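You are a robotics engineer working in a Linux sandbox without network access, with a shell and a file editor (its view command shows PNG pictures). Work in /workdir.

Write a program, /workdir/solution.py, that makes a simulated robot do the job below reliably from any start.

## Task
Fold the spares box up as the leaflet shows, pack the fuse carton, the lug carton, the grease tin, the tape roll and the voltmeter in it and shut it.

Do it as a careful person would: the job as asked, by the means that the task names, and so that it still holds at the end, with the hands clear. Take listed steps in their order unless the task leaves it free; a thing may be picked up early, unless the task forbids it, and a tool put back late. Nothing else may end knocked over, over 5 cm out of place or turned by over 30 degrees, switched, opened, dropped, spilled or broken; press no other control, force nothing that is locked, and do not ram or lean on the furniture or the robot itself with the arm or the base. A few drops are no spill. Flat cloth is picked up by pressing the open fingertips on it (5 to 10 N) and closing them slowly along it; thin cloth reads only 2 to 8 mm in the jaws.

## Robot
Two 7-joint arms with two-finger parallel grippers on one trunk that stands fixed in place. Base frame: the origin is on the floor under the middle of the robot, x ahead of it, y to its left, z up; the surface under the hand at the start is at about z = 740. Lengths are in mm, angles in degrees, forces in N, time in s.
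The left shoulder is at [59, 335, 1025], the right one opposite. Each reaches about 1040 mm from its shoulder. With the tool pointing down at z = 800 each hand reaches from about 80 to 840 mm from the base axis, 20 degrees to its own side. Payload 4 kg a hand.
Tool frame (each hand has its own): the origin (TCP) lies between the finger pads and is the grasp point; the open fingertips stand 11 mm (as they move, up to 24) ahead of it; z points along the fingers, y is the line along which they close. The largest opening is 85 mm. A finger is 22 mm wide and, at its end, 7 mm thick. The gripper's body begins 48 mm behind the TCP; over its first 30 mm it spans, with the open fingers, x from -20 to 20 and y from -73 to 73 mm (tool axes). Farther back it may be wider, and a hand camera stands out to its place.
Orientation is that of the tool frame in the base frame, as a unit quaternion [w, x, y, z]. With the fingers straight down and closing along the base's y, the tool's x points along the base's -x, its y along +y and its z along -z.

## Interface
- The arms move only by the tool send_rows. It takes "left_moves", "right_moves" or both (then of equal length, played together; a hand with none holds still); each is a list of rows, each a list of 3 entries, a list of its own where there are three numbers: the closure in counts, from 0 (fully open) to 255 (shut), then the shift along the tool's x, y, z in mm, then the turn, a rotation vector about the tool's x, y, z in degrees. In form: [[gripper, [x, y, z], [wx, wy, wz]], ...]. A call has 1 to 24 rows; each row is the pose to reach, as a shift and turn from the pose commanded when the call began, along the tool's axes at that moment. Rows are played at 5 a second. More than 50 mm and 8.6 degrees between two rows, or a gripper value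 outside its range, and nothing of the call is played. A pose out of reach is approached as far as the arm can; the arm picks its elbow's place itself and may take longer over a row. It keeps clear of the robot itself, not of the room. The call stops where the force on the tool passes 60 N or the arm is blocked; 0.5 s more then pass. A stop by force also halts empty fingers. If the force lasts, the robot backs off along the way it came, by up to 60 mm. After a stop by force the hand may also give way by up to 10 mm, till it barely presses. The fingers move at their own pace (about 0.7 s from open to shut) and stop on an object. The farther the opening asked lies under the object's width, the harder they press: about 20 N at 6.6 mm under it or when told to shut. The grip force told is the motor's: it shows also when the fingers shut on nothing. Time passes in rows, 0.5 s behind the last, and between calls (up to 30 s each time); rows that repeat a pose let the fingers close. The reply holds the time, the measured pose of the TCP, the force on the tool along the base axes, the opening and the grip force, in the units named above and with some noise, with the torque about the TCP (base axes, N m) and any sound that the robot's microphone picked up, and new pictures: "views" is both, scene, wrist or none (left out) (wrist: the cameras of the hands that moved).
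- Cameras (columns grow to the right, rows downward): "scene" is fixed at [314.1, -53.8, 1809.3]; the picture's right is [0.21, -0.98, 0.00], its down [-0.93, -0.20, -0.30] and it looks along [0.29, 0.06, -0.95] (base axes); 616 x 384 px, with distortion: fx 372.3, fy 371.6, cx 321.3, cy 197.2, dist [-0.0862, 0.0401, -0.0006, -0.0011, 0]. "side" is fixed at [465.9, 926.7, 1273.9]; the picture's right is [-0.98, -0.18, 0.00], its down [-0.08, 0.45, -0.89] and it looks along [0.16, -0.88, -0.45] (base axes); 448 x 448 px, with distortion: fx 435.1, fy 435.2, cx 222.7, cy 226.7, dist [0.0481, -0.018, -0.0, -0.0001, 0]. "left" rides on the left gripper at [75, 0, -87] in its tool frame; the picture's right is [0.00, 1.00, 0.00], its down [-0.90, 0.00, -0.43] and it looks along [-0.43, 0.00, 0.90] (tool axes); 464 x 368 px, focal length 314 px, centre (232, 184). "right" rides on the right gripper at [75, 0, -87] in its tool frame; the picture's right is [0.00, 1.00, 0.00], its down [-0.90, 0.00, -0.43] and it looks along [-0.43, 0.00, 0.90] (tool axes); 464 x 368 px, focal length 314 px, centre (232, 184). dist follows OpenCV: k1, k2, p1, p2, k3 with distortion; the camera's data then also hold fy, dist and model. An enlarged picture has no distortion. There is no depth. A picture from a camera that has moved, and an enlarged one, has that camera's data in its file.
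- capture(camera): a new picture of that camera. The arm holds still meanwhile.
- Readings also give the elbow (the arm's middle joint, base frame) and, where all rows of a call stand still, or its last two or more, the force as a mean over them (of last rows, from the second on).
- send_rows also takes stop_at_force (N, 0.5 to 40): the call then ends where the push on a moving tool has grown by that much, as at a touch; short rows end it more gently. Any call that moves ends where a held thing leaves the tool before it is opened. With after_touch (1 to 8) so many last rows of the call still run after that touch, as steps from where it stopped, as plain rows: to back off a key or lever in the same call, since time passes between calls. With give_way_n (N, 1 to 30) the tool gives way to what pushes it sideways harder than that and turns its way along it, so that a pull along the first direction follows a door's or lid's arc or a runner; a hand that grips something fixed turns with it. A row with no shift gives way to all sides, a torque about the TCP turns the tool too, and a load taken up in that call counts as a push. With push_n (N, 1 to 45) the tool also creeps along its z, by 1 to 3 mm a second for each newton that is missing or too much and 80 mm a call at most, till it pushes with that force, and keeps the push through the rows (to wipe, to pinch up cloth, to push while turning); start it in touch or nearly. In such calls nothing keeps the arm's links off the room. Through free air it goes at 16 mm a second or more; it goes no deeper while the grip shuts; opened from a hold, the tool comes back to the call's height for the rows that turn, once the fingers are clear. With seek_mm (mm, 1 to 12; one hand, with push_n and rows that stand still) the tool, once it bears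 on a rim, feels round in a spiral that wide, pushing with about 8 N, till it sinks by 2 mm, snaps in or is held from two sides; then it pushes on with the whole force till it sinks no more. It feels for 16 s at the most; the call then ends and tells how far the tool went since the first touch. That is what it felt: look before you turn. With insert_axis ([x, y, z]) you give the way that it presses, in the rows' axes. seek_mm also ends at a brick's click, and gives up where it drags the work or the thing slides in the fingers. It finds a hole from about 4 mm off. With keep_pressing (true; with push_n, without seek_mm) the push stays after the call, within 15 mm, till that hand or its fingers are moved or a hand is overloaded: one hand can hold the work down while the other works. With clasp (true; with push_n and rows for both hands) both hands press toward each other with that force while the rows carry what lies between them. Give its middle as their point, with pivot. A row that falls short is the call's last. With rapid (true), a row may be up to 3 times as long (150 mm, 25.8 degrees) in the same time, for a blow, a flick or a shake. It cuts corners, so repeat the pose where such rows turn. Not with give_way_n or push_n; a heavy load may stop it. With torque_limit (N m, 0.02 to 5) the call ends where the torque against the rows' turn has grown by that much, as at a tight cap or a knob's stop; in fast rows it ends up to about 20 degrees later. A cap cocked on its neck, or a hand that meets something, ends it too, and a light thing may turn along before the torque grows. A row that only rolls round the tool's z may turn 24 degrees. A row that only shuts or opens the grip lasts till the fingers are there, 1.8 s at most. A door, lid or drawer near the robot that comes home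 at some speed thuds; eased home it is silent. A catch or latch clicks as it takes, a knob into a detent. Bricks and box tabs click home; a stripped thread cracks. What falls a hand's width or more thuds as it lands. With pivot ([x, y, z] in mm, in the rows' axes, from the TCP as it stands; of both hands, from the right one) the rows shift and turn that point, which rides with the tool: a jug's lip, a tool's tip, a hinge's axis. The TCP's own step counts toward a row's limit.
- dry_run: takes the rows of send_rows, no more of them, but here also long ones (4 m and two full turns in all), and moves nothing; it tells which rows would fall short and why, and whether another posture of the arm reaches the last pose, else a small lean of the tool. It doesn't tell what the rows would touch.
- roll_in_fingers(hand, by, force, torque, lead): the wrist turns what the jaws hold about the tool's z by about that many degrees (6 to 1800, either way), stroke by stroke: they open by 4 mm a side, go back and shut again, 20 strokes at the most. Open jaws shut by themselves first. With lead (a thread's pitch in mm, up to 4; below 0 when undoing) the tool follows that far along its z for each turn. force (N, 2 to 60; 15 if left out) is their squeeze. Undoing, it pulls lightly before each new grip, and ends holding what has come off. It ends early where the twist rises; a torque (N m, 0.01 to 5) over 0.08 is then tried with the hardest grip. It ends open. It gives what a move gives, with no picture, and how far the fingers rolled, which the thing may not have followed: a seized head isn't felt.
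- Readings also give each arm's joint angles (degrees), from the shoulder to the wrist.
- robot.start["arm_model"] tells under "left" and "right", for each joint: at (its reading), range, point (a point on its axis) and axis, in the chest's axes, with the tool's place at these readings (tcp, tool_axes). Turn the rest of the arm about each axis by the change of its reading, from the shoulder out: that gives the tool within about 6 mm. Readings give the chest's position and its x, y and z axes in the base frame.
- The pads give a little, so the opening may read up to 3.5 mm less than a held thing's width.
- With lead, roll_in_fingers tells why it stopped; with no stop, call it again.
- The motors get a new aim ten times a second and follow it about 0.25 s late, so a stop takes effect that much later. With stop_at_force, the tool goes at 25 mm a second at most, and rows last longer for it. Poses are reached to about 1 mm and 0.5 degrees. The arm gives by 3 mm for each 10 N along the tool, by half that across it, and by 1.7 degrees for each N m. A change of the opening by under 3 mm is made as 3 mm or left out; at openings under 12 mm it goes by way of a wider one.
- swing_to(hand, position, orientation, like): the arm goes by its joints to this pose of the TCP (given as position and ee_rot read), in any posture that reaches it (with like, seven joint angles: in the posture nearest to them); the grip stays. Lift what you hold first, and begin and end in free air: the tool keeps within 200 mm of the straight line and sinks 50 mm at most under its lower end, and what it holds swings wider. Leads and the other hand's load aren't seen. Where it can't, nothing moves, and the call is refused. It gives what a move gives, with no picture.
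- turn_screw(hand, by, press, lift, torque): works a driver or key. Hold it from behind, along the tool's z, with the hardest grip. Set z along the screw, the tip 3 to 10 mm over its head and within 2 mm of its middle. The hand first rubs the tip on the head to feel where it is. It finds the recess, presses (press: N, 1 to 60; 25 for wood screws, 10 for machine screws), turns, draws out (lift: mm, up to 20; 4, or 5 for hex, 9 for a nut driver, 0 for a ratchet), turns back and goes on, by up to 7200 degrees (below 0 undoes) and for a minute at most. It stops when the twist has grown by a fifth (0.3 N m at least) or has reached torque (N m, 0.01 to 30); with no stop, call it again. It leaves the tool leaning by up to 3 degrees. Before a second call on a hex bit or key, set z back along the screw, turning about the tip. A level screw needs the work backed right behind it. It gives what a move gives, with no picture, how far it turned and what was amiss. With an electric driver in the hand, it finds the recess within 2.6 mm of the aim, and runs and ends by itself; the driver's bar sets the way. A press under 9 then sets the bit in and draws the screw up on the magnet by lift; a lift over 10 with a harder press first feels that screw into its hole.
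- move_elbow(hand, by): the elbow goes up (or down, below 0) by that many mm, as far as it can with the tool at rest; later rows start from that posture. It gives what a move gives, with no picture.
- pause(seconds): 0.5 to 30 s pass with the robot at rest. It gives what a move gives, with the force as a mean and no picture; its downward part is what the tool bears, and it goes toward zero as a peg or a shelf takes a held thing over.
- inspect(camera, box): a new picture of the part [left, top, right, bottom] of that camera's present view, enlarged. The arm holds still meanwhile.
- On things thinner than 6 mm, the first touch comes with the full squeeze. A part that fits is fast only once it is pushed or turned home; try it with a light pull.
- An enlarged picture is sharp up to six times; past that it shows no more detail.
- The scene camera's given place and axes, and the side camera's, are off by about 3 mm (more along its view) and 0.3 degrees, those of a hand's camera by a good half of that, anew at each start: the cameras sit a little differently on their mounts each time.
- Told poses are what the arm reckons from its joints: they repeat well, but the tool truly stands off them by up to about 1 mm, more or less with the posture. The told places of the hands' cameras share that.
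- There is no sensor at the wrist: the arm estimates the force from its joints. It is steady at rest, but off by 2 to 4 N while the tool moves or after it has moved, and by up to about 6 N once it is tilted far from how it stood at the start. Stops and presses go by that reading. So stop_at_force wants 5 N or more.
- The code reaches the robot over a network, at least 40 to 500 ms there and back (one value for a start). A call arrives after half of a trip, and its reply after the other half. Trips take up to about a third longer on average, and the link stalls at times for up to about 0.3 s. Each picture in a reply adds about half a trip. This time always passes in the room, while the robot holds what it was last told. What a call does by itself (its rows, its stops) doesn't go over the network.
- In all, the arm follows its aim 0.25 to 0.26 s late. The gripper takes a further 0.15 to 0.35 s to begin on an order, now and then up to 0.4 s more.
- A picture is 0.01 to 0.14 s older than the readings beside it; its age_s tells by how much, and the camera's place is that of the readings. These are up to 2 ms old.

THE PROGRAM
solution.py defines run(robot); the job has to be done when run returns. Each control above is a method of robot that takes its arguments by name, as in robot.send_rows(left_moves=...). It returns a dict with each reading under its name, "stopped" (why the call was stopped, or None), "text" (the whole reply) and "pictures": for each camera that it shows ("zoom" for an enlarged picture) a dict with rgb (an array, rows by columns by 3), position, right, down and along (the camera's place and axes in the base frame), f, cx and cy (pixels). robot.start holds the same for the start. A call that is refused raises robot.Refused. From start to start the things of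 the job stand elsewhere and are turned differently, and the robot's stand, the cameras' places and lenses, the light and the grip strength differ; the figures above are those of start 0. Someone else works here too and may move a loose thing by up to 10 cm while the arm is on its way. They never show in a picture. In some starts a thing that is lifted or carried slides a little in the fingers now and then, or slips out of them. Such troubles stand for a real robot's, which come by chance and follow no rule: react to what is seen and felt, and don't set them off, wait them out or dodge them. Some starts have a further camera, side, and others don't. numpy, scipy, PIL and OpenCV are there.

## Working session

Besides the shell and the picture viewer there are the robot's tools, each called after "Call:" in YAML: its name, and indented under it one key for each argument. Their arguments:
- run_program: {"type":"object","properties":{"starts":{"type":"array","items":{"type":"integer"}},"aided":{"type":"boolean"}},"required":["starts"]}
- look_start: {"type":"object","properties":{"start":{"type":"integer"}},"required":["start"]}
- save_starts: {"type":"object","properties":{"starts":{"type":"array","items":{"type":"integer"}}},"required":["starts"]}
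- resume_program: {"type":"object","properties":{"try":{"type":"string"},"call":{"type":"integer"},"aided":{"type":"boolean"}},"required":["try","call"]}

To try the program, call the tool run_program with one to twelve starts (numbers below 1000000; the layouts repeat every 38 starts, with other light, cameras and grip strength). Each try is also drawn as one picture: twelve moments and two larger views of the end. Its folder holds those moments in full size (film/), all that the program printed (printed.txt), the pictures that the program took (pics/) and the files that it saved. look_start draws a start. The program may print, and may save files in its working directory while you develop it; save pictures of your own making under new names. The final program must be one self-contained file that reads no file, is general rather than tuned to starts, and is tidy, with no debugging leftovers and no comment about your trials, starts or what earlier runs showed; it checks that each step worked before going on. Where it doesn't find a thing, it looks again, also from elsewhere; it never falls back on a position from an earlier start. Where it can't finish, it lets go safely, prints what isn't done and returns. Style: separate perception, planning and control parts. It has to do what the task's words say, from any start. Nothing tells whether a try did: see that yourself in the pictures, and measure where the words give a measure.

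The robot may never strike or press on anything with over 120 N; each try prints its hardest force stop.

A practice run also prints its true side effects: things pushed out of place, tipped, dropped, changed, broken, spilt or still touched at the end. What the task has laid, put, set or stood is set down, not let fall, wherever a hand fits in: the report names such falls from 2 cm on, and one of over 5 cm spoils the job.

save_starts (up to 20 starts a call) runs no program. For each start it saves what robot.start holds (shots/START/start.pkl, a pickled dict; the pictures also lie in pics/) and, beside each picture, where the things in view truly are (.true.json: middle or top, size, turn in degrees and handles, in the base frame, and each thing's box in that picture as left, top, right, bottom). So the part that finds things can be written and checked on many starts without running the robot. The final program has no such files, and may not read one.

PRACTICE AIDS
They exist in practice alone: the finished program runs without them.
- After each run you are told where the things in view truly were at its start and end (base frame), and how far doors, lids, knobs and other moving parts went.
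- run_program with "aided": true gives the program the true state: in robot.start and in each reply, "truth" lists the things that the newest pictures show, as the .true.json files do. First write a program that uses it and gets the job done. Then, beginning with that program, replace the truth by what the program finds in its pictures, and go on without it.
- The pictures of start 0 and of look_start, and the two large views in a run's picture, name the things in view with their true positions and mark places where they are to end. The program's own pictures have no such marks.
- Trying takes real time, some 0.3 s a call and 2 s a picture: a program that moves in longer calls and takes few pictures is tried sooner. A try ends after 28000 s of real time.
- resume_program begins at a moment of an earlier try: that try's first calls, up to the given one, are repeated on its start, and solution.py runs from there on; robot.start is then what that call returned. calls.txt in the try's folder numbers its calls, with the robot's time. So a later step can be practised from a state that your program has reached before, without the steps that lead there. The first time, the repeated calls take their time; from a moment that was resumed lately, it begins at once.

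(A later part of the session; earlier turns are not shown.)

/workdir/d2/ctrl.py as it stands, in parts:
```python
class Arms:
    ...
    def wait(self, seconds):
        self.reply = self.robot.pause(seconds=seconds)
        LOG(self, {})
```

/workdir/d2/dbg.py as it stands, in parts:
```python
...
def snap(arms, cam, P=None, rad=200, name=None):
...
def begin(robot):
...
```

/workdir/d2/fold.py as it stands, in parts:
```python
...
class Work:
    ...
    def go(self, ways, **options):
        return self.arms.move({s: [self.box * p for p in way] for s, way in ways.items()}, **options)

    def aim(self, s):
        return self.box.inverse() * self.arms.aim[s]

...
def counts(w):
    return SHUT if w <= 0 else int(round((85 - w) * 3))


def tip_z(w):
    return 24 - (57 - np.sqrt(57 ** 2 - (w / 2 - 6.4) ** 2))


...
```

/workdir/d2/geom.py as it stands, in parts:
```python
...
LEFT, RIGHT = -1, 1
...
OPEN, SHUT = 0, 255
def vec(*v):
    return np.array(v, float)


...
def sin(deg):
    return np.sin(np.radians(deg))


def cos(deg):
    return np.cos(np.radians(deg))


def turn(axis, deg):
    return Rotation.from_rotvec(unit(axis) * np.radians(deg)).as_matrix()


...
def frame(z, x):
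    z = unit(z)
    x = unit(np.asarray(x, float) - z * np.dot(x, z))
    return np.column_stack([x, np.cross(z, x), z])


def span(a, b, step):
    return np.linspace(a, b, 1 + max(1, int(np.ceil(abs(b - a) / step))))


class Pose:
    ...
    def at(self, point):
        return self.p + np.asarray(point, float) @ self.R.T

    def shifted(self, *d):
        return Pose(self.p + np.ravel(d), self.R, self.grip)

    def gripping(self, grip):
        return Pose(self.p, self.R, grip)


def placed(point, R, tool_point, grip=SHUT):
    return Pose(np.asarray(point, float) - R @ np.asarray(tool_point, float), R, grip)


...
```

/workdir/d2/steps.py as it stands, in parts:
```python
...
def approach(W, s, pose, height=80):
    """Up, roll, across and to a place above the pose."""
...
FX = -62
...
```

```bash
cd /workdir/d2; cat dbg.py fold.py steps.py e1.py mk.py
```

```text
import pickle
np.set_printoptions(precision=1, suppress=True, linewidth=200)
D = dict(n=0, box=None, truth={}, quiet=False)
def note(r):
    for t in r.get('truth') or []: D['truth'][t['name']] = t
def ang(r):
    T = r.get('truth') or []
    return ' '.join(f"{''.join(w[0] for w in t['name'][11:].split())}={t['now']:.0f}" for t in T if 'now' in t and abs(t['now']) > 1.4) + ''.join(f" B{t['centre'][0]:.0f},{t['centre'][1]:.0f},{t['centre'][2]:.0f}/{t['yaw']:.0f}/{t['tilt']}" for t in T if t['name'] == 'spares box')
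def LOG(arms, ways):
    r = arms.reply; D['n'] += 1; note(r)
    D.setdefault('aims', {})[round(r['time_s'], 1)] = {s: (a.p.tolist(), a.R.tolist(), a.grip) for s, a in arms.aim.items()}; pickle.dump(D['aims'], open('aims.pkl', 'wb'))
    if D['quiet'] and not r['stopped'] and 'out of reach' not in r['text']: return
    B = D['box'] or Pose([0,0,0], np.eye(3))
    out = f"#{D['n']} {r['time_s']:.0f}s"
    for s in ways:
        m = B.inverse() * arms.measured(s); F = B.R.T @ arms.force(s)
        out += f" {NAME[s][0].upper()}({','.join(f'{v:.0f}' for v in m.at([0,0,23.6]))}) F({','.join(f'{v:.0f}' for v in F)})" + (f" op{arms.opening(s):.0f}" if 1 < arms.opening(s) < 84 else '')
    extra = [l[:150] for l in r['text'].split('\n') if 'out of reach' in l or 'sound' in l or 'heard' in l]
    print(out, ang(r), (r['stopped'] or '')[:100], *extra)
def truebox():
    T = D['truth']; t = T['spares box']; yaw = t['yaw']
    D['box'] = box_frame(t['centre'][0], t['centre'][1], yaw)
    return D['box']
def project(c, P):
    d = P - c['position']; z = d @ c['along']; x = d @ c['right'] / z; y = d @ c['down'] / z
    if 'dist' in c:
        k1, k2, p1, p2, k3 = c['dist']; r2 = x * x + y * y; k = 1 + k1 * r2 + k2 * r2 ** 2 + k3 * r2 ** 3
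        x, y = x * k + 2 * p1 * x * y + p2 * (r2 + 2 * x * x), y * k + p1 * (r2 + 2 * y * y) + 2 * p2 * x * y
    return np.stack([c['cx'] + c['f'] * x, c['cy'] + c.get('fy', c['f']) * y], -1)
SHOTS = []
def snap(arms, cam, P=None, rad=200, name=None):
    r = arms.robot
    if P is None or cam not in D:
        x = r.capture(camera=cam); D['n'] += 1; note(x); p = D[cam] = x['pictures'][cam]
    if P is not None:
        c = D[cam]; P = D['box'].at(P)
        uv = project(c, P[None])[0]; k = rad * c['f'] / ((P - c['position']) @ c['along']); H, W = c['rgb'].shape[:2]
        x = r.inspect(camera=cam, box=[int(b) for b in (max(0, uv[0] - k), max(0, uv[1] - k * H / W), min(W, uv[0] + k), min(H, uv[1] + k * H / W))]); D['n'] += 1
        p = x['pictures']['zoom']; note(x)
    if name: pickle.dump((p, x.get('truth')), open(name + '.pkl', 'wb'))
    im = p['rgb'][:, :, ::-1]; im = cv2.resize(im, (int(im.shape[1] * 400 / im.shape[0]), 400)); im = (255 * (im / 255) ** 0.75).astype('u1')
    cv2.putText(im, f"#{D['n']}", (5, 20), 0, 0.6, (0, 255, 255), 2)
    SHOTS.append(im)
    rows, cur = [], []
    for i in SHOTS:
        if sum(a.shape[1] for a in cur) + i.shape[1] > 1700: rows.append(cur); cur = []
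        cur.append(i)
    rows = [np.hstack(r) for r in rows + [cur]]; W = max(r.shape[1] for r in rows)
    cv2.imwrite('all.png', np.vstack([np.pad(r, ((0, 0), (0, W - r.shape[1]), (0, 0))) for r in rows]))
    return p
def begin(robot):
    n = RESUME
    D['n'] = n; note(robot.start); arms = Arms(robot)
    if n:
        for s, a in AIMS.items(): arms.aim[s] = Pose(a[0], np.array(a[1]), a[2])
        snap(arms, 'scene'); SHOTS.clear()
    return arms, truebox()


TIP = np.array([[x, y, z] for x in (-11, 11) for y, z in ((-13, 18), (-4.3, 23.6), (4.3, 23.6), (13, 18))])


def stick(s, lean):
    return frame([-s * sin(lean), 0, -cos(lean)], [-s, 0, 0])


def finger(w, side):
    z = tip_z(w)
    return np.array([[x, side * (w / 2 + y), z - dz] for x in (-11, 11) for y, dz in ((0, 0), (4.3, 0), (13, 5.6))])


def touching(point, normal, R, tip=TIP, grip=SHUT):
    depth = -(tip @ R.T) @ normal
    weight = np.exp((depth - depth.max()) / 1.5)
    contact = weight @ tip / weight.sum()
    slack = depth.max() + (R @ contact) @ normal
    return placed(np.asarray(point, float) + slack * normal, R, contact, grip)


class Crease:
    """A hinge through `point`; the panel lies along `flat` at 0 degrees and along `raised` at 90."""
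    def __init__(self, point, flat, raised):
        self.point, self.flat, self.raised = vec(*point), vec(*flat), vec(*raised)

    def along(self, a):
        return cos(a) * self.flat + sin(a) * self.raised

    def outward(self, a):
        return sin(a) * self.flat - cos(a) * self.raised

    def push(self, a, radius, R, gap=0.0, tip=TIP, grip=SHUT):
        n = self.outward(a)
        return touching(self.point + radius * self.along(a) + (1.5 + gap) * n, n, R, tip, grip)


class Work:
    def __init__(self, arms, box):
        self.arms, self.box = arms, box

    def go(self, ways, **options):
        return self.arms.move({s: [self.box * p for p in way] for s, way in ways.items()}, **options)

    def aim(self, s):
        return self.box.inverse() * self.arms.aim[s]

    def over(self, s, pose, height=90):
        here = self.aim(s)
        rise = max(0, height - here.at([0, 0, 23.6])[2]); drop = max(0, height - pose.at([0, 0, 23.6])[2])
        return ([here.shifted(0, 0, rise)] if rise > 1 else []) + [pose.shifted(0, 0, drop)]

    def press(self, s, x, y, lean=40, depth=13):
        p = touching([x, y, 3], UP, stick(s, lean))
        return [p.shifted(0, 0, 12), p.shifted(0, 0, 2), p.shifted(0, 0, -depth / 2), p.shifted(0, 0, -depth)]



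def counts(w):
    return SHUT if w <= 0 else int(round((85 - w) * 3))


def tip_z(w):
    return 24 - (57 - np.sqrt(57 ** 2 - (w / 2 - 6.4) ** 2))


def scoop(s, lean, w=40):
    """Part-open hand leaning to its own side; returns the turn, the lower finger's inner corner and the grip."""
    return frame([-s * sin(lean), 0, -cos(lean)], [0, 1, 0]), vec(0, s * w / 2, tip_z(w)), counts(w)

def setup(arms):
    ways = {}
    for s in NAME:
        a = arms.aim[s]; j7 = arms.joints(s)[6]
        want = s * 90.0
        total = want if j7 > 0 else want - s * 360
        ways[s] = [Pose(a.p, a.R @ turn(UP, total * k), SHUT) for k in (0.33, 0.66, 1)]
    arms.move(ways)

def approach(W, s, pose, height=80):
    """Up, roll, across and to a place above the pose."""
    here = W.aim(s); here = here.shifted(0, 0, max(0, height - here.at([0, 0, 23.6])[2]))
    there = pose.shifted(0, 0, max(0, height - pose.at([0, 0, 23.6])[2]))
    roll = rotvec(here.R.T @ pose.R)[2]
    way = [here]
    if abs(roll) > 25:
        way.append(Pose(here.p, here.R @ turn(UP, roll), pose.grip))
    return way + [there]

def tilt_one(W):
    hold = W.press(LEFT, -101, 0, 45)
    R = stick(RIGHT, 0); t = [11, 0, 23.6]
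    W.go({LEFT: approach(W, LEFT, hold[0]) + hold, RIGHT: approach(W, RIGHT, placed([158, 30, 0], R, t)) + [placed([158, 30, 8], R, t)]})
    L = 248.8 - 7
    arc = lambda a, L=L: placed([-101.5 + L * cos(a), 30, L * sin(a) - 0.5], R, t)
    W.go({RIGHT: [placed([152, 30, 0], R, t), arc(0), arc(0)]}, mm=4)
    W.go({RIGHT: [arc(a) for a in [.5, 1, 1.5, 2, 3, 4] + list(span(5.5, 42, 2.2))]})
    W.go({RIGHT: [arc(42)] * 5 + [arc(a) for a in span(40, 0.5, 3)] + [arc(0.5, L + 25)]})


def tilt_two(W, s=LEFT):
    H = scoop(s, 35)
    hold = W.press(-s, -s * 101, 0, 45)
    W.go({s: approach(W, s, placed([s * 160, 0, 4], *H)) + [placed([s * 158, 0, 4], *H)], -s: approach(W, -s, hold[0]) + hold})
    crease = Crease([-s * 101.5, 0, 1.5], [s, 0, 0], UP)
    arc = lambda a: placed(crease.point + 230 * crease.along(a) + [0, 0, 2.5], *H)
    W.go({s: [placed([s * 144, 0, 4], *H), placed([s * 135, 0, 4], *H)] + [arc(a) for a in span(3, 45, 4)] + [arc(45)] * 6})
    W.go({s: [arc(a) for a in span(42, 3, 4)] + [placed([s * 137, 0, 4], *H)]})

def fold_side(W, s, top=160):
    arms = W.arms
    H = scoop(s, 35)
    side = Crease([s * 101.5, 0, 1.5], [s, 0, 0], UP)
    hold = W.press(-s, 0, 0, 45)
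    ways = {-s: approach(W, -s, hold[0]) + hold}
    way = []
    if np.linalg.norm(W.aim(s).p - placed([s * 137, 0, 4], *H).p) > 3:
        ways[s] = approach(W, s, placed([s * 160, 0, 4], *H)) + [placed([s * 158, 0, 4], *H)]
        way = [placed([s * 146, 0, 4], *H), placed([s * 137, 0, 4], *H)]
    W.go(ways)
    arc = lambda a, r=35: placed(side.point + r * side.along(a) + 1.5 * side.outward(a), *scoop(s, np.interp(a, [125, 160], [35, 22])))
    W.go({s: way + [arc(a) for a in span(15, top, 10)]})
    arms.wait(4)
    W.go({s: [arc(a) for a in span(top - 12, 80, 14)] + [arc(80).shifted(s * 20, 0, 5)]})

def fold_ears(W, s, top=158, side=87):
    R = scoop(s, 0)[0]
    hold = W.press(-s, -s * 5, 0, 40)
    for e in (-1, 1):
        ear = Crease([s * (101.5 + 15 / np.tan(np.radians(side))), e * 70.6, 14], [0, e, 0], [-s, 0, 0])
        r = 44 if e < 0 else 40
        first = ear.push(-25, r, R, 10)
        ways = {s: approach(W, s, first) + [first]}
        if e < 0: ways[-s] = approach(W, -s, hold[0]) + hold
        W.go(ways)
        W.go({s: [ear.push(a, r, R) for a in span(-20, top, 14)]})
        W.arms.wait(4)
        W.go({s: [ear.push(a, r, R) for a in span(top - 15, 80, 20)] + [ear.push(80, r, R, 6)]})



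FX = -62
def front_lean(a):
    return frame([0, sin(a), -cos(a)], [1, 0, 0])

def front_wall(W):
    arms = W.arms
    Rp = frame([0, -sin(18), -cos(18)], [0, 1, 0])
    at = lambda z, g, dx=0: placed([-101.5 + dx, 32, z], Rp, [0, 0, 23.6], g)
    X, lean = FX, front_lean
    wait = touching([X, -190, 3], UP, lean(35))
    W.go({RIGHT: approach(W, RIGHT, wait) + [wait], LEFT: approach(W, LEFT, at(10, counts(50), -3))})
    W.go({LEFT: [at(40, counts(50), -3), at(10, counts(50), -1)]})
    W.go({LEFT: [at(10, SHUT)]})
    W.go({LEFT: [at(10 + 203 * sin(a), SHUT, 203 * (1 - cos(a))) for a in (2, 5, 9, 12)]})
    W.go({RIGHT: [wait.shifted(0, 15, 0), wait.shifted(0, 28, 0)]})
    front = Crease([X, -74, 1.5], [0, -1, 0], UP)
    W.go({LEFT: [at(10 + 203 * sin(a), SHUT, 203 * (1 - cos(a))) for a in (8, 4, 1)] + [at(3, SHUT), at(-4, SHUT)]})
    way = [front.push(a, 80, lean(35)) for a in span(16, 90, 9)]
    top = Crease([X, -74, 46.8], [0, -1, 0], UP)
    way += [top.push(90 + a, 42, lean(np.interp(a, [0, 90], [35, 0]))) for a in span(0, 90, 12)]
    wall = Crease([X, -67.4, 46.8], [0, -1, 0], UP)
    W.go({RIGHT: way})
    snap(arms, 'side', [0, -80, 40], 150)
    W.go({RIGHT: [wall.push(180 + a, 35, lean(0)) for a in span(0, 30, 6)]})
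    W.go({RIGHT: [wall.push(180 + a, 35, lean(0)) for a in span(36, 54, 6)]})
    snap(arms, 'side', [0, -80, 40], 150)
    arms.wait(2)
    W.go({RIGHT: [wall.push(180 + a, 35, lean(0)) for a in (30, 0)] + [placed([X, y, z], lean(a), [0, 0, 23.6]) for y, z, a in ((-50, 75, 5), (-80, 90, 12), (-110, 95, 20))]})
    snap(arms, 'side', [0, -80, 40], 150)

def lock_wall(W):
    arms = W.arms; X, lean = FX, front_lean
    inner = int(np.sign(lean(0)[1, 1]))
    T = lambda y, z, a, w: placed([X, y, z], lean(a), [0, -inner * max(w, 10) / 2, tip_z(w)], counts(w))
    W.go({RIGHT: [T(-140, 80, 25, 42), T(-135, 60, 25, 42), T(-125, 45, 25, 42)]})
    W.go({RIGHT: [T(-110, 42, 25, 42), T(-95, 42, 25, 42), T(-84, 42, 25, 42), T(-76, 41, 25, 42)]})
    snap(arms, 'side', [0, -80, 40], 150)
    W.go({RIGHT: [T(-75, 36, 22, 42), T(-75, 31, 18, 42), T(-75, 27, 14, 42)]})
    snap(arms, 'side', [0, -80, 40], 150)
    W.go({RIGHT: [T(-75, 24, 11, 36), T(-75, 20, 7, 31), T(-75, 15, 3, 27), T(-75, 11, 0, 22), T(-75, 9, 0, 16)]})
    snap(arms, 'side', [0, -80, 40], 150)
    W.go({RIGHT: [T(-75.5, 9, 0, 0)] * 2})
    print(arms.reply['text'][-300:])
    snap(arms, 'side', [0, -80, 40], 150)
    W.go({RIGHT: [W.aim(RIGHT).gripping(counts(45))]})
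    W.go({RIGHT: [W.aim(RIGHT).shifted(0, 0, 100)]})
    snap(arms, 'side', [0, -80, 40], 150)

def run(robot):
    arms, B = begin(robot); W = Work(arms, B)
    front_wall(W)
    W.box = truebox()
    lock_wall(W)
import sys, pickle, ast, glob, os
args = sys.argv[1:]; head = 'RESUME = 0\n'
if args[0][0].isdigit():
    d = glob.glob(f'/workdir/runs/{int(args[0]):03d}_*')[0]; call = int(args[1]); args = args[2:]
    t = [float(l.split()[1]) for l in open(d + '/calls.txt') if l.split()[0] == str(call)][0]
    aims = pickle.load(open(d + '/aims.pkl', 'rb')); k = max(k for k in aims if k <= t + 0.35)
    head = f'RESUME = {call}\nAIMS = {aims[k]!r}\n'; print(os.path.basename(d), call, t, k)
src = head + ''.join(open('/workdir/d2/' + a + '.py').read() for a in args)
ast.parse(src); open('/workdir/solution.py', 'w').write(src)
```

```bash
cd /workdir; cat runs/020_start4/printed.txt; cat runs/020_start4/calls.txt | tail -40; ls runs/020_start4
```

```text
#36 123s R(-62,-181,6) F(0,-2,0) L(-104,32,80) F(-1,2,1) op50 lbe=87 ls=77 lfe=87 rfe=87 B496,20,741/-90/0 
#37 124s L(-102,32,10) F(-3,1,-1) op50 lbe=87 ls=77 lfe=87 rfe=87 B496,20,741/-90/0 
#38 126s L(-101,32,9) F(-2,2,0) op3 ls=90 lbe=87 lfe=87 rfe=87 B496,21,742/-90/0 
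#39 127s L(-97,32,52) F(-3,4,-3) op3 ls=79 lbe=87 lfe=87 rfe=87 B496,18,766/-90/11 
#40 129s R(-62,-158,3) F(0,-11,-0) ls=79 lbe=87 lfe=87 rfe=87 B504,21,765/-89/11 
#41 130s L(-101,34,9) F(-4,-1,22) op3 ls=90 lbe=87 iw=8 wt=9 lfe=87 fw=15 rfe=87 B499,20,741/-89/0 
#42 135s R(-63,-33,53) F(0,-6,7) ls=90 lbe=87 lfe=107 iw=28 wt=58 fw=91 rfe=99 rs=84 B499,20,741/-89/0 
#45 138s R(-63,-27,32) F(-0,-1,7) ls=90 lbe=87 lfe=94 iw=50 wt=68 fw=91 rfe=95 B499,20,741/-89/0 
#46 139s R(-62,-30,17) F(2,0,4) ls=90 lbe=87 lfe=90 iw=48 wt=89 fw=90 rfe=92 B499,20,741/-90/0 
#48 142s ls=90 lfe=90 lbe=87 iw=46 wt=92 fw=88 rfe=90 B499,20,741/-90/0 
#49 144s R(-62,-110,95) F(1,-1,2) ls=90 lbe=87 iw=24 wt=50 lfe=87 fw=51 rfe=87 B499,20,741/-90/0 
#51 146s R(-62,-105,52) F(-0,-2,2) op42 ls=90 lbe=87 lfe=87 iw=26 wt=57 fw=52 rfe=87 B499,20,741/-90/0 
#52 148s R(-63,-57,48) F(-1,-3,2) op43 ls=90 lbe=87 lfe=89 wt=54 iw=26 fw=87 rfe=90 B499,20,741/-90/0 
#54 150s R(-62,-54,32) F(-0,-2,3) op43 lfe=90 ls=90 lbe=87 wt=73 iw=33 fw=90 rfe=95 B499,20,741/-90/0 
#56 152s R(-63,-65,19) F(2,-2,18) op21 lfe=90 ls=90 lbe=87 wt=97 iw=58 fw=90 rfe=91 B499,20,741/-90/0 
#58 154s R(-63,-66,19) F(3,-1,19) op20 lfe=90 ls=90 lbe=87 wt=96 iw=62 fw=89 rfe=90 B499,20,741/-90/0 
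nger_force: 34.8
right_joint angles: [30.2, 54.2, -34.1, 82.3, -144.1, -53.6, 15.5]
right_elbow: [356.0, -164.9, 1274.2]
right joints allow a turn about the tool's z of: [210.0, -180.0]
chest position: [-0.6, -0.1, 1024.8]
chest axes: [[1.0, 0.0, 0.0007], [0.0, 1.0, 0.0002], [-0.0007, -0.0002, 1.0]]
#60 156s R(-62,-66,20) F(2,1,3) op45 lfe=89 ls=90 lbe=87 wt=88 iw=48 fw=87 rfe=89 B499,20,741/-90/0 
#61 158s R(-62,-71,109) F(-0,-1,-0) op45 ls=90 lbe=87 iw=33 lfe=87 wt=55 fw=51 rfe=87 B499,20,741/-90/0 
23 78.6 s send_rows
24 82.9 s send_rows
25 87.7 s pause
26 90.3 s send_rows
27 94.6 s send_rows
28 98.1 s send_rows
29 102.9 s pause
30 104.8 s send_rows
31 107.4 s send_rows
32 111.1 s send_rows
33 115.8 s pause
34 117.8 s send_rows
35 118.0 s capture
36 123.2 s send_rows
37 124.4 s send_rows
38 125.9 s send_rows
39 127.4 s send_rows
40 128.6 s send_rows
41 130.3 s send_rows
42 134.9 s send_rows
43 135.1 s capture
44 135.5 s inspect
45 137.6 s send_rows
46 139.2 s send_rows
47 139.4 s inspect
48 142.3 s pause
49 144.4 s send_rows
50 144.7 s inspect
51 146.2 s send_rows
52 147.8 s send_rows
53 148.0 s inspect
54 149.5 s send_rows
55 149.8 s inspect
56 151.7 s send_rows
57 151.9 s inspect
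58 153.8 s send_rows
59 154.0 s inspect
60 156.0 s send_rows
61 157.5 s send_rows
62 157.8 s inspect
aims.pkl
all.png
calls.txt
film
film.png
pics
printed.txt
solution.py
```

View /workdir/runs/020_start4/all.png

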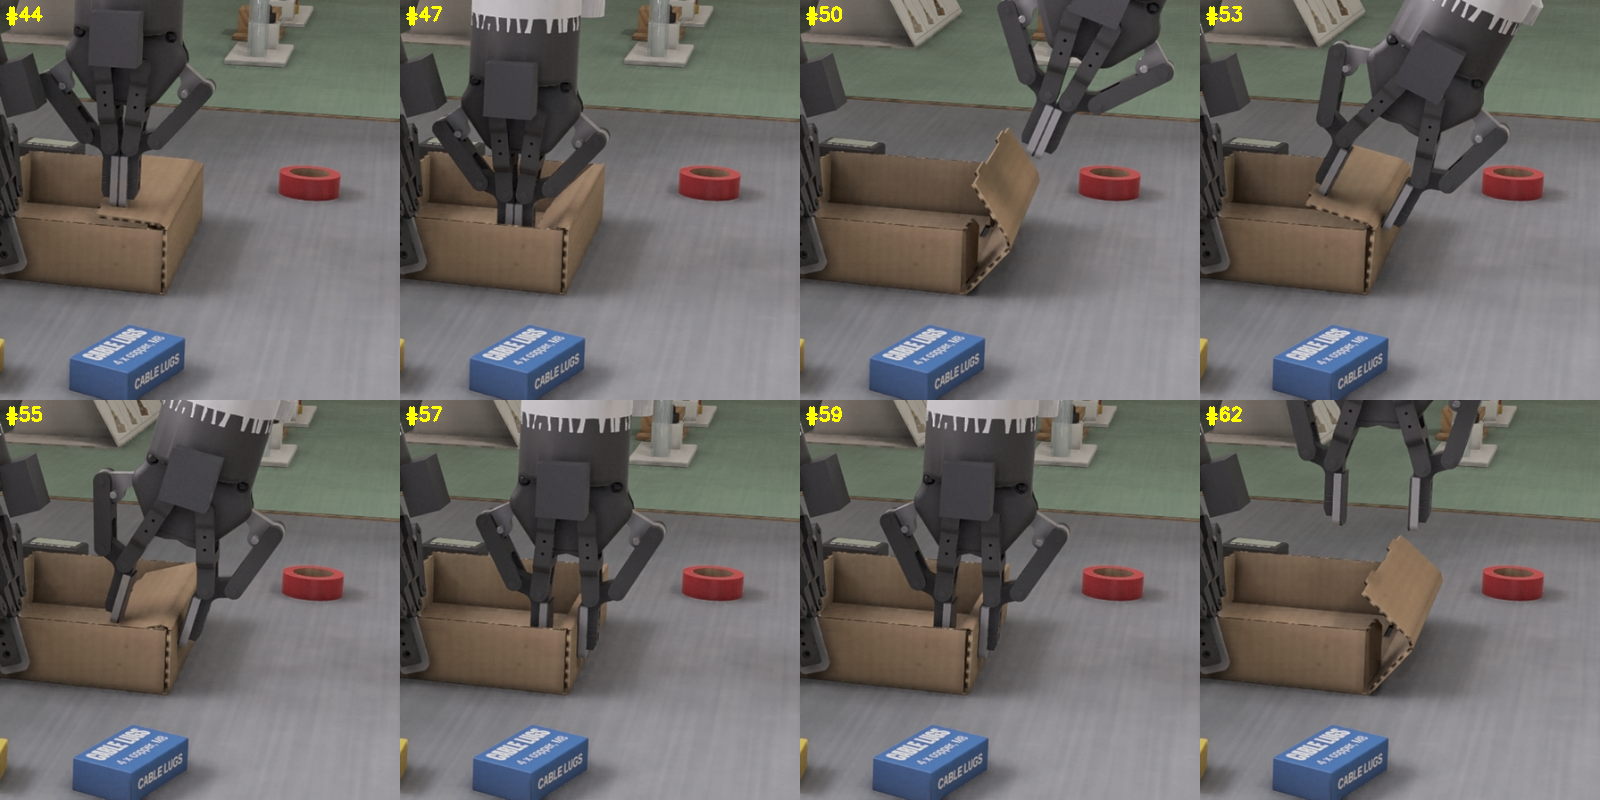

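```bash
cd /workdir/d2; cat > e1.py <<'EOF'

def run(robot):
    arms, B = begin(robot); W = Work(arms, B)
    X, lean = FX, front_lean
    inner = int(np.sign(lean(0)[1, 1]))
    T = lambda y, z, a, w: placed([X, y, z], lean(a), [0, -inner * max(w, 10) / 2, tip_z(w)], counts(w))
    W.go({RIGHT: [T(-75.5, 23, 10, 42), T(-75.5, 18, 6, 42), T(-75.5, 13, 3, 42)]})
    W.go({RIGHT: [T(-75.5, 9, 0, 42), T(-75.5, 6, 0, 42)]})
    snap(arms, 'side', [0, -80, 40], 150)
    for w, z in ((36, 6), (30, 6), (24, 7), (18, 8), (12, 8), (0, 8)):
        W.go({RIGHT: [T(-75.5, z, 0, w)] * 2})
    print(arms.reply['text'][-300:])
    snap(arms, 'side', [0, -80, 40], 150)
    W.go({RIGHT: [W.aim(RIGHT).gripping(counts(45))]})
    W.go({RIGHT: [W.aim(RIGHT).shifted(0, 0, 100)]})
    snap(arms, 'side', [0, -80, 40], 150)
EOF
python mk.py 20 54 geom ctrl dbg fold steps e1
```

```text
020_start4 54 149.5 149.5
```

Call:
resume_program:
  try: "020_start4"
  call: 54
  aided: true

```text
start 4: the program ran to its end; ended at 167 s after 15 calls; force stops 0; side effects: spares left side is still touched; picture: runs/021_start4/film.png
truly, at the start (base frame, mm): spares box middle [493.0, 21.0, 741.0], turned -90.0 degrees; fuse carton middle [525.0, 308.0, 749.0], turned -176.0 degrees; spares box inside top [495.0, 21.0, 743.0], turned -90.0 degrees; lug carton middle [421.0, 280.0, 750.0], turned -108.0 degrees; grease tin middle [612.0, 256.0, 749.0], turned -145.0 degrees; tape roll middle [348.0, -203.0, 749.0], turned 59.0 degrees; voltmeter middle [588.0, -239.0, 750.0], turned 173.0 degrees; spares box right side middle [493.0, -103.0, 741.0], turned to 0.0 degrees (shut 90.0, open 0.0); spares box right back ear middle [589.0, -103.0, 741.0], turned to 0.0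 degrees (shut 90.0, open 0.0); spares box right front ear middle [394.0, -102.0, 741.0], turned to -0.0 degrees (shut 90.0, open 0.0); spares box back wall middle [590.0, 21.0, 741.0], turned to -0.0 degrees (shut 90.0, open 0.0); spares box right lid wing middle [684.0, -93.0, 741.0], turned to 0.0 degrees (shut 90.0, open 0.0); spares box front wall middle [397.0, 22.0, 741.0], turned to -0.0 degrees (shut 90.0, open 0.0); spares box lid middle [682.0, 21.0, 741.0], turned to 0.0 degrees (shut 90.0, open 0.0); spares box wall top middle [371.0, 22.0, 741.0], turned to -0.0 degrees (shut 90.0, open 0.0); spares box inner wall middle [345.0, 22.0, 741.0], turned to 0.0 degrees (shut 90.0, open 0.0)
truly, at the end (base frame, mm): spares box middle [499.0, 20.0, 742.0], turned -90.0 degrees; fuse carton middle [525.0, 308.0, 749.0], turned -176.0 degrees; spares box inside top [501.0, 20.0, 743.0], turned -90.0 degrees; lug carton middle [421.0, 280.0, 750.0], turned -108.0 degrees; grease tin middle [612.0, 256.0, 749.0], turned -145.0 degrees; tape roll middle [348.0, -203.0, 749.0], turned 59.0 degrees; voltmeter middle [588.0, -239.0, 750.0], turned 173.0 degrees; spares box left side middle [499.0, 121.0, 764.0], turned to 89.8 degrees (shut 90.0, open 0.0); spares box left back ear middle [571.0, 96.0, 764.0], turned to 86.9 degrees (shut 90.0, open 0.0); spares box wall top middle [428.0, 20.0, 788.0], turned to 77.6 degrees (shut 90.0, open 0.0); spares box left front ear middle [428.0, 93.0, 765.0], turned to 89.6 degrees (shut 90.0, open 0.0); spares box back wall middle [596.0, 20.0, 741.0], turned to 0.2 degrees (shut 90.0, open 0.0); spares box inner wall middle [432.0, 20.0, 766.0], turned to 101.3 degrees (shut 90.0, open 0.0); spares box front wall middle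 [425.0, 20.0, 765.0], turned to 89.5 degrees (shut 90.0, open 0.0); spares box left lid wing middle [690.0, 134.0, 742.0], turned to 1.3 degrees (shut 90.0, open 0.0); spares box right back ear middle [570.0, -57.0, 765.0], turned to 88.8 degrees (shut 90.0, open 0.0)
truly, parts that move: spares box right side turns from 90 (shut) to 0 (open) degrees: 0 at the start, 0 to 90.1 on the way, 88.5 at the end; spares box right back ear turns from 90 (shut) to 0 (open) degrees: 0 at the start, 0 to 88.8 on the way, 88.8 at the end; spares box right front ear turns from 90 (shut) to 0 (open) degrees: -0 at the start, -0 to 99 on the way, 92.2 at the end; spares box back wall turns from 90 (shut) to 0 (open) degrees: -0 at the start, -0.6 to 0.9 on the way, 0.2 at the end; spares box right lid wing turns from 90 (shut) to 0 (open) degrees: 0 at the start, 0 to 0 on the way, 0 at the end; spares box front wall turns from 90 (shut) to 0 (open) degrees: -0 at the start, -0 to 91.3 on the way, 89.5 at the end; spares box lid turns from 90 (shut) to 0 (open) degrees: 0 at the start, -0.1 to 0 on the way, -0.1 at the end; spares box wall top turns from 90 (shut) to 0 (open) degrees: -0 at the start, -0 to 96.9 on the way, 77.6 at the end
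#56 151s R(-62,-54,15) F(1,-2,5) op43 lfe=90 ls=90 lbe=87 iw=39 wt=93 fw=90 rfe=93 B499,20,741/-90/0 
#57 153s R(-62,-55,7) F(2,-3,6) op43 lfe=90 ls=90 lbe=87 iw=46 fw=90 wt=97 rfe=92 B499,20,741/-90/0 
#60 156s R(-62,-58,4) F(-1,0,1) op37 lfe=90 ls=90 lbe=87 iw=48 fw=88 wt=96 rs=90 B499,20,742/-90/0 stopped in row 2 (right hand): the held thing left the tool; the commanded pose is now the measured 
#61 157s R(-62,-61,5) F(0,0,-3) op30 lfe=90 ls=90 lbe=87 iw=57 fw=88 wt=96 rs=90 B499,20,743/-90/1 
#62 159s R(-63,-65,7) F(1,-3,-3) op20 lfe=90 ls=90 lbe=87 iw=85 fw=88 wt=81 rs=90 B499,21,744/-90/1 
#63 160s R(-62,-67,9) F(1,-1,-0) op20 lfe=90 ls=90 lbe=87 iw=83 fw=88 wt=83 rs=89 B498,20,743/-90/1 
#64 162s R(-62,-69,9) F(1,1,1) op15 lfe=90 ls=90 lbe=87 iw=99 fw=89 wt=73 rs=89 B498,20,742/-90/1 
#65 164s R(-62,-71,8) F(0,0,-0) op9 lfe=90 ls=90 lbe=87 iw=110 fw=90 wt=70 rs=89 B499,20,742/-90/0 
g: 9.2
right_finger_force: 25.1
right_joint angles: [30.4, 55.4, -33.3, 81.7, -145.7, -53.4, 16.8]
right_elbow: [360.0, -161.0, 1266.0]
right joints allow a turn about the tool's z of: [210.0, -180.0]
chest position: [0.0, -0.2, 1024.8]
chest axes: [[1.0, 0.0, 0.0], [0.0, 1.0, 0.0], [0.0, 0.0, 1.0]]
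#67 165s R(-62,-71,8) F(1,-0,0) op45 lfe=90 ls=90 lbe=87 iw=102 fw=90 wt=77 rs=88 B499,20,742/-90/0 
#68 167s R(-62,-70,108) F(-1,-1,-0) op45 ls=90 lbe=87 wt=77 lfe=90 iw=102 fw=90 rbe=89 B499,20,742/-90/0
```

View /workdir/runs/021_start4/all.png

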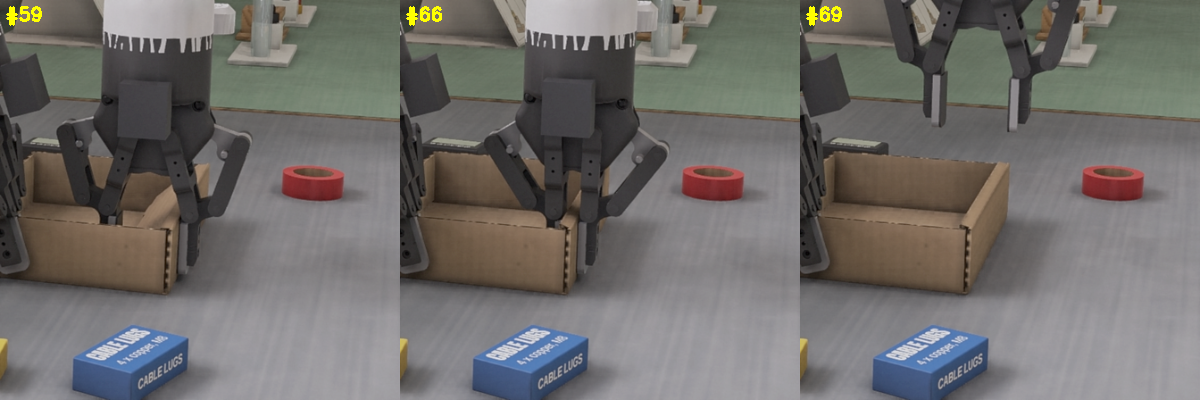

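```bash
cd /workdir; python -c "
import pickle
d=pickle.load(open('shots/4/start.pkl','rb'))
print([k for k in d]); print(d['text'][:1500])
"; grep -il -e click -e thud runs/*/*.txt; cat runs/021_start4/calls.txt | tail -16
```

```text
['stopped', 'text', 'time_s', 'left_position', 'left_ee_rot', 'left_contact_force', 'left_wrist_torque', 'left_opening', 'left_finger_force', 'left_joint angles', 'left_elbow', 'right_position', 'right_ee_rot', 'right_contact_force', 'right_wrist_torque', 'right_opening', 'right_finger_force', 'right_joint angles', 'right_elbow', 'chest position', 'chest axes', 'pictures', 'arm_model']
time_s: 0.0
left_position: [514.7, 358.3, 1037.6]
left_ee_rot: [0.001, -0.001, 1.0, 0.0]
left_contact_force: [0.0, 0.0, 0.0]
left_wrist_torque: [0.0, 0.0, 0.0]
left_opening: 85.1
left_finger_force: 0.1
left_joint angles: [21.9, 23.0, 38.5, 83.4, -14.4, 78.5, -162.9]
left_elbow: [217.9, 274.1, 1411.0]
right_position: [529.7, -120.8, 981.2]
right_ee_rot: [0.0, 0.0, 1.0, 0.0]
right_contact_force: [0.0, 0.0, 0.0]
right_wrist_torque: [0.0, 0.0, 0.0]
right_opening: 85.1
right_finger_force: 0.1
right_joint angles: [4.5, 35.1, -34.5, 76.1, 19.7, 74.8, 140.8]
right_elbow: [298.1, -317.9, 1371.0]
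chest position: [0.0, -0.2, 1024.8]
chest axes: [[1.0, 0.0, 0.0], [0.0, 1.0, 0.0], [0.0, 0.0, 1.0]]
54 149.5 s send_rows
55 149.8 s capture
56 151.3 s send_rows
57 153.1 s send_rows
58 153.4 s capture
59 153.8 s inspect
60 155.5 s send_rows
61 157.2 s send_rows
62 158.8 s send_rows
63 160.0 s send_rows
64 161.8 s send_rows
65 163.5 s send_rows
66 163.7 s inspect
67 165.4 s send_rows
68 166.9 s send_rows
69 167.2 s inspect
```

```bash
cd /workdir/d2; python - <<'EOF'
s=open('dbg.py').read()
s=s.replace("""    extra = [l[:150] for l in r['text'].split('\\n') if 'out of reach' in l or 'sound' in l or 'heard' in l]""",
"""    extra = [l[:170] for l in r['text'].split('\\n') if l and not l.startswith(('left_', 'right_', 'time_s', 'chest', 'left joints', 'right joints', 'stopped in', 'all rows', 'played', 'done'))]""")
open('dbg.py','w').write(s)
EOF
cat >> steps.py <<'EOF'

def across(s, lean=0):
    """Jaws along the box's y, camera outward, leaning toward the robot."""
    return frame([0, sin(lean), -cos(lean)], [s, 0, 0])

def about_x(y, z, deg):
    R = turn([1, 0, 0], deg); p = vec(0, y, z)
    return Pose(p - R @ p, R)

def jaw(point, R, toward, w):
    """The hand with the inner tip corner of the finger on the side `toward` at the point."""
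    side = np.sign(R[:, 1] @ toward)
    return placed(point, R, [0, side * w / 2, tip_z(w)], counts(w))

Y = vec(0, 1, 0)
def back_wall(W):
    arms = W.arms
    hold = W.aim(RIGHT)
    pitch = lambda p: about_x(-75.5, 0, p)
    def hook(p, b, w=55):
        tip = (pitch(p) * about_x(74, 1.5, b)).at([-40, 295.7, 0])
        return jaw(tip + [0, 0, -27], across(LEFT), Y, w)
    first = hook(40, 0).shifted(0, 10, -3)
    W.go({LEFT: approach(W, LEFT, first, 290)})
    W.go({RIGHT: [pitch(p) * hold for p in span(0, 40, 8)]})
    W.go({LEFT: [first]})
    snap(arms, 'side', [0, 80, 110], 300)
    path = [(40 * (1 - t), 75 * t) for t in span(0, 1, 0.1)] + [(0, 83), (0, 90)]
    W.go({LEFT: [hook(*q) for q in path], RIGHT: [pitch(q[0]) * hold for q in path]})
    snap(arms, 'side', [0, 80, 110], 300)
    W.go({LEFT: [hook(0, 90, 40), hook(0, 90, 25), hook(0, 90, 12), hook(0, 90, 3).gripping(SHUT)]})
    def flap(b, t):
        H = about_x(74, 1.5, b).at([-40, 256.8, 1.5])
        return placed(H + 12 * vec(0, cos(b + t), sin(b + t)), across(LEFT, b + t - 90), [0, 0, 23.6])
    W.go({LEFT: [flap(90, 0)] * 2})
    W.go({LEFT: [flap(90 - 85 * t, 110 * t) for t in span(0, 1, 0.08)]})
    snap(arms, 'side', [0, 80, 110], 300)
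    arms.wait(2)
    W.go({LEFT: [flap(5 + 15 * t, 110 - 40 * t) for t in span(0, 1, 0.2)]})
    W.go({LEFT: [flap(20, 70).gripping(counts(70))]})
    W.go({LEFT: [flap(20, 70).shifted(0, -20, 120).gripping(counts(70))]})
    snap(arms, 'side', [0, 80, 110], 300)
EOF
cat > e1.py <<'EOF'

def run(robot):
    arms, B = begin(robot); W = Work(arms, B)
    W.go({LEFT: [W.aim(LEFT).shifted(0, 0, 13).gripping(counts(40))], RIGHT: [W.aim(RIGHT).gripping(SHUT)]})
    print(arms.reply['text'][:300])
    top = lambda z: placed([30, -70, z], across(RIGHT), [0, 0, 23.6])
    W.go({LEFT: [W.aim(LEFT).shifted(0, 0, 60), W.aim(LEFT).shifted(-40, 60, 100)], RIGHT: [top(100), top(55), top(48), top(42), top(36)]})
    W.go({RIGHT: [top(60)]})
    W.go({RIGHT: [top(60).gripping(counts(40))]})
    W.go({RIGHT: [top(12).shifted(0, -0.7, 0).gripping(counts(40))]})
    W.go({RIGHT: [W.aim(RIGHT).gripping(SHUT)]})
    back_wall(W)
EOF
python mk.py 21 68 geom ctrl dbg fold steps e1
```

```text
021_start4 68 166.9 166.9
```

Call:
resume_program:
  try: "021_start4"
  call: 68
  aided: true

```text
start 4: the program ran to its end; ended at 207 s after 23 calls; force stops 0; side effects: spares front is still touched; spares inner is still touched; picture: runs/022_start4/film.png
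truly, at the start (base frame, mm): spares box middle [493.0, 21.0, 741.0], turned -90.0 degrees; fuse carton middle [525.0, 308.0, 749.0], turned -176.0 degrees; spares box inside top [495.0, 21.0, 743.0], turned -90.0 degrees; lug carton middle [421.0, 280.0, 750.0], turned -108.0 degrees; grease tin middle [612.0, 256.0, 749.0], turned -145.0 degrees; tape roll middle [348.0, -203.0, 749.0], turned 59.0 degrees; voltmeter middle [588.0, -239.0, 750.0], turned 173.0 degrees; spares box right side middle [493.0, -103.0, 741.0], turned to 0.0 degrees (shut 90.0, open 0.0); spares box right back ear middle [589.0, -103.0, 741.0], turned to 0.0 degrees (shut 90.0, open 0.0); spares box right front ear middle [394.0, -102.0, 741.0], turned to -0.0 degrees (shut 90.0, open 0.0); spares box back wall middle [590.0, 21.0, 741.0], turned to -0.0 degrees (shut 90.0, open 0.0); spares box right lid wing middle [684.0, -93.0, 741.0], turned to 0.0 degrees (shut 90.0, open 0.0); spares box front wall middle [397.0, 22.0, 741.0], turned to -0.0 degrees (shut 90.0, open 0.0); spares box lid middle [682.0, 21.0, 741.0], turned to 0.0 degrees (shut 90.0, open 0.0); spares box wall top middle [371.0, 22.0, 741.0], turned to -0.0 degrees (shut 90.0, open 0.0); spares box inner wall middle [345.0, 22.0, 741.0], turned to 0.0 degrees (shut 90.0, open 0.0)
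truly, at the end (base frame, mm): spares box middle [500.0, 20.0, 742.0], turned -90.0 degrees; fuse carton middle [525.0, 308.0, 749.0], turned -176.0 degrees; spares box inside top [501.0, 20.0, 743.0], turned -90.0 degrees; lug carton middle [421.0, 280.0, 750.0], turned -108.0 degrees; grease tin middle [612.0, 256.0, 749.0], turned -145.0 degrees; tape roll middle [348.0, -203.0, 749.0], turned 59.0 degrees; voltmeter middle [588.0, -239.0, 750.0], turned 173.0 degrees; spares box wall top middle [429.0, 20.0, 787.0], turned to 86.1 degrees (shut 90.0, open 0.0); spares box inner wall middle [432.0, 20.0, 765.0], turned to 94.5 degrees (shut 90.0, open 0.0); spares box front wall middle [425.0, 20.0, 764.0], turned to 89.6 degrees (shut 90.0, open 0.0); spares box right front ear middle [429.0, -53.0, 765.0], turned to 89.6 degrees (shut 90.0, open 0.0); spares box right side middle [499.0, -82.0, 764.0], turned to 89.0 degrees (shut 90.0, open 0.0); spares box left front ear middle [429.0, 93.0, 765.0], turned to 89.6 degrees (shut 90.0, open 0.0); spares box lid flap middle [775.0, 20.0, 742.0], turned to 0.0 degrees (shut 90.0, open 0.0); spares box lid middle [688.0, 20.0, 742.0], turned to -0.0 degrees (shut 90.0, open 0.0); spares box left side middle [500.0, 122.0, 764.0], turned to 89.0 degrees (shut 90.0, open 0.0)
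truly, parts that move: spares box right side turns from 90 (shut) to 0 (open) degrees: 0 at the start, 0 to 90.3 on the way, 89 at the end; spares box right back ear turns from 90 (shut) to 0 (open) degrees: 0 at the start, 0 to 88.8 on the way, 88.7 at the end; spares box right front ear turns from 90 (shut) to 0 (open) degrees: -0 at the start, -0 to 89.6 on the way, 89.6 at the end; spares box back wall turns from 90 (shut) to 0 (open) degrees: -0 at the start, -1.5 to 0.9 on the way, 0 at the end; spares box right lid wing turns from 90 (shut) to 0 (open) degrees: 0 at the start, 0 to 0 on the way, 0 at the end; spares box front wall turns from 90 (shut) to 0 (open) degrees: -0 at the start, -0 to 90.6 on the way, 89.6 at the end; spares box lid turns from 90 (shut) to 0 (open) degrees: 0 at the start, -3.8 to 0 on the way, -0 at the end; spares box wall top turns from 90 (shut) to 0 (open) degrees: -0 at the start, -0 to 96.9 on the way, 86.1 at the end
, 0.002, -0.155]
left_contact_force: [3.3, 2.6, -1.9]
left_wrist_torque: [-0.41, 0.48, -0.01]
left_opening: 40.0
left_finger_force: 0.1
left_joint angles: [6.5, 60.3, -29.2, 67.3, 18.0, 73.9, -33.6]
left_elbow: [422.2, 295.
#71 171s L(-142,91,123) F(-0,2,-2) op40 R(30,-68,48) F(6,-4,23) wt=85 iw=94 fw=91 rs=89 lfe=91 lbe=87 rbe=89 ls=89 B499,20,741/-90/0  heard: click, click
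#72 172s R(30,-70,60) F(1,-2,0) wt=86 iw=93 fw=89 rs=89 lfe=90 lbe=87 rbe=89 ls=89 B499,20,742/-90/0 
#73 174s R(30,-70,60) F(1,-2,-0) op40 wt=86 iw=93 fw=89 rs=89 lfe=90 lbe=87 ls=89 rbe=89 B499,20,742/-90/0 
#74 175s R(29,-71,12) F(1,-1,1) op40 wt=86 iw=93 fw=89 rs=89 lfe=90 lbe=87 ls=89 rbe=89 B499,20,742/-90/0 
#75 177s R(30,-71,12) F(0,-1,2) op9 wt=86 iw=94 fw=90 rs=89 lfe=90 lbe=87 rbe=89 ls=89 B499,20,742/-90/0 
#76 179s L(-143,91,268) F(-2,3,-2) op40 wt=86 iw=94 fw=90 rs=89 lfe=90 rbe=89 ls=89 lbe=87 B499,20,742/-90/0  left hand out of reach, approached as far as the arm can: row 5 (row 5: joint 6 at its end (1 is at the shoulder); short by 35.0 mm and 0.0 degrees)
#77 182s R(30,-80,12) F(-0,-0,1) op9 wt=86 iw=94 fw=90 rs=89 lfe=90 rbe=89 ls=89 bw=-2 B481,20,789/-90/39 
#78 186s L(-40,192,205) F(1,0,-2) op55 wt=86 iw=94 fw=90 l=-4 rs=89 lfe=90 rbe=89 B481,20,789/-90/39 
#81 190s L(-40,48,192) F(-0,3,-0) op55 R(30,-71,13) F(0,-0,1) op10 wt=86 iw=94 fw=90 rs=89 lfe=90 ls=89 rbe=89 lbe=87 B499,20,742/-90/0 
#83 192s L(-40,74,196) F(-1,3,-1) wt=86 iw=94 fw=90 rs=89 lfe=90 ls=89 rbe=89 lbe=87 B500,20,742/-90/0 
#84 193s L(-40,74,196) F(-1,2,-1) wt=86 iw=94 fw=90 rs=89 lfe=90 ls=89 rbe=89 lbe=87 B500,20,742/-90/0 
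#85 197s L(-40,251,28) F(-3,2,-0) wt=86 iw=94 fw=90 rs=89 lfe=90 ls=89 B500,20,742/-90/0 
#87 200s wt=86 iw=94 fw=90 rs=89 lfe=90 ls=89 B499,20,741/-90/0 
#88 202s L(-40,246,73) F(-2,2,-2) wt=86 iw=94 fw=90 rs=89 lfe=90 ls=89 B500,20,742/-90/0  left hand out of reach, approached as far as the arm can: row 6 (row 6: joint 4 at its end (1 is at the shoulder); short by 3.0 mm and 2.0 degrees)
#89 204s L(-40,245,73) F(0,3,0) op70 wt=86 iw=94 fw=90 rs=89 lfe=90 ls=89 B500,20,742/-90/0  left hand out of reach, approached as far as the arm can: row 1 (row 1: joint 4 at its end (1 is at the shoulder); short by 3.0 mm and 2.0 degrees)
#90 206s L(-41,238,104) F(-1,2,-3) op70 wt=86 iw=94 fw=90 rs=89 lfe=90 ls=89 rbe=89 B499,20,741/-90/0  left hand out of reach, approached as far as the arm can: row 1 (row 1: joint 4 at its end (1 is at the shoulder); short by 11.0 mm and 0.0 degrees)
```

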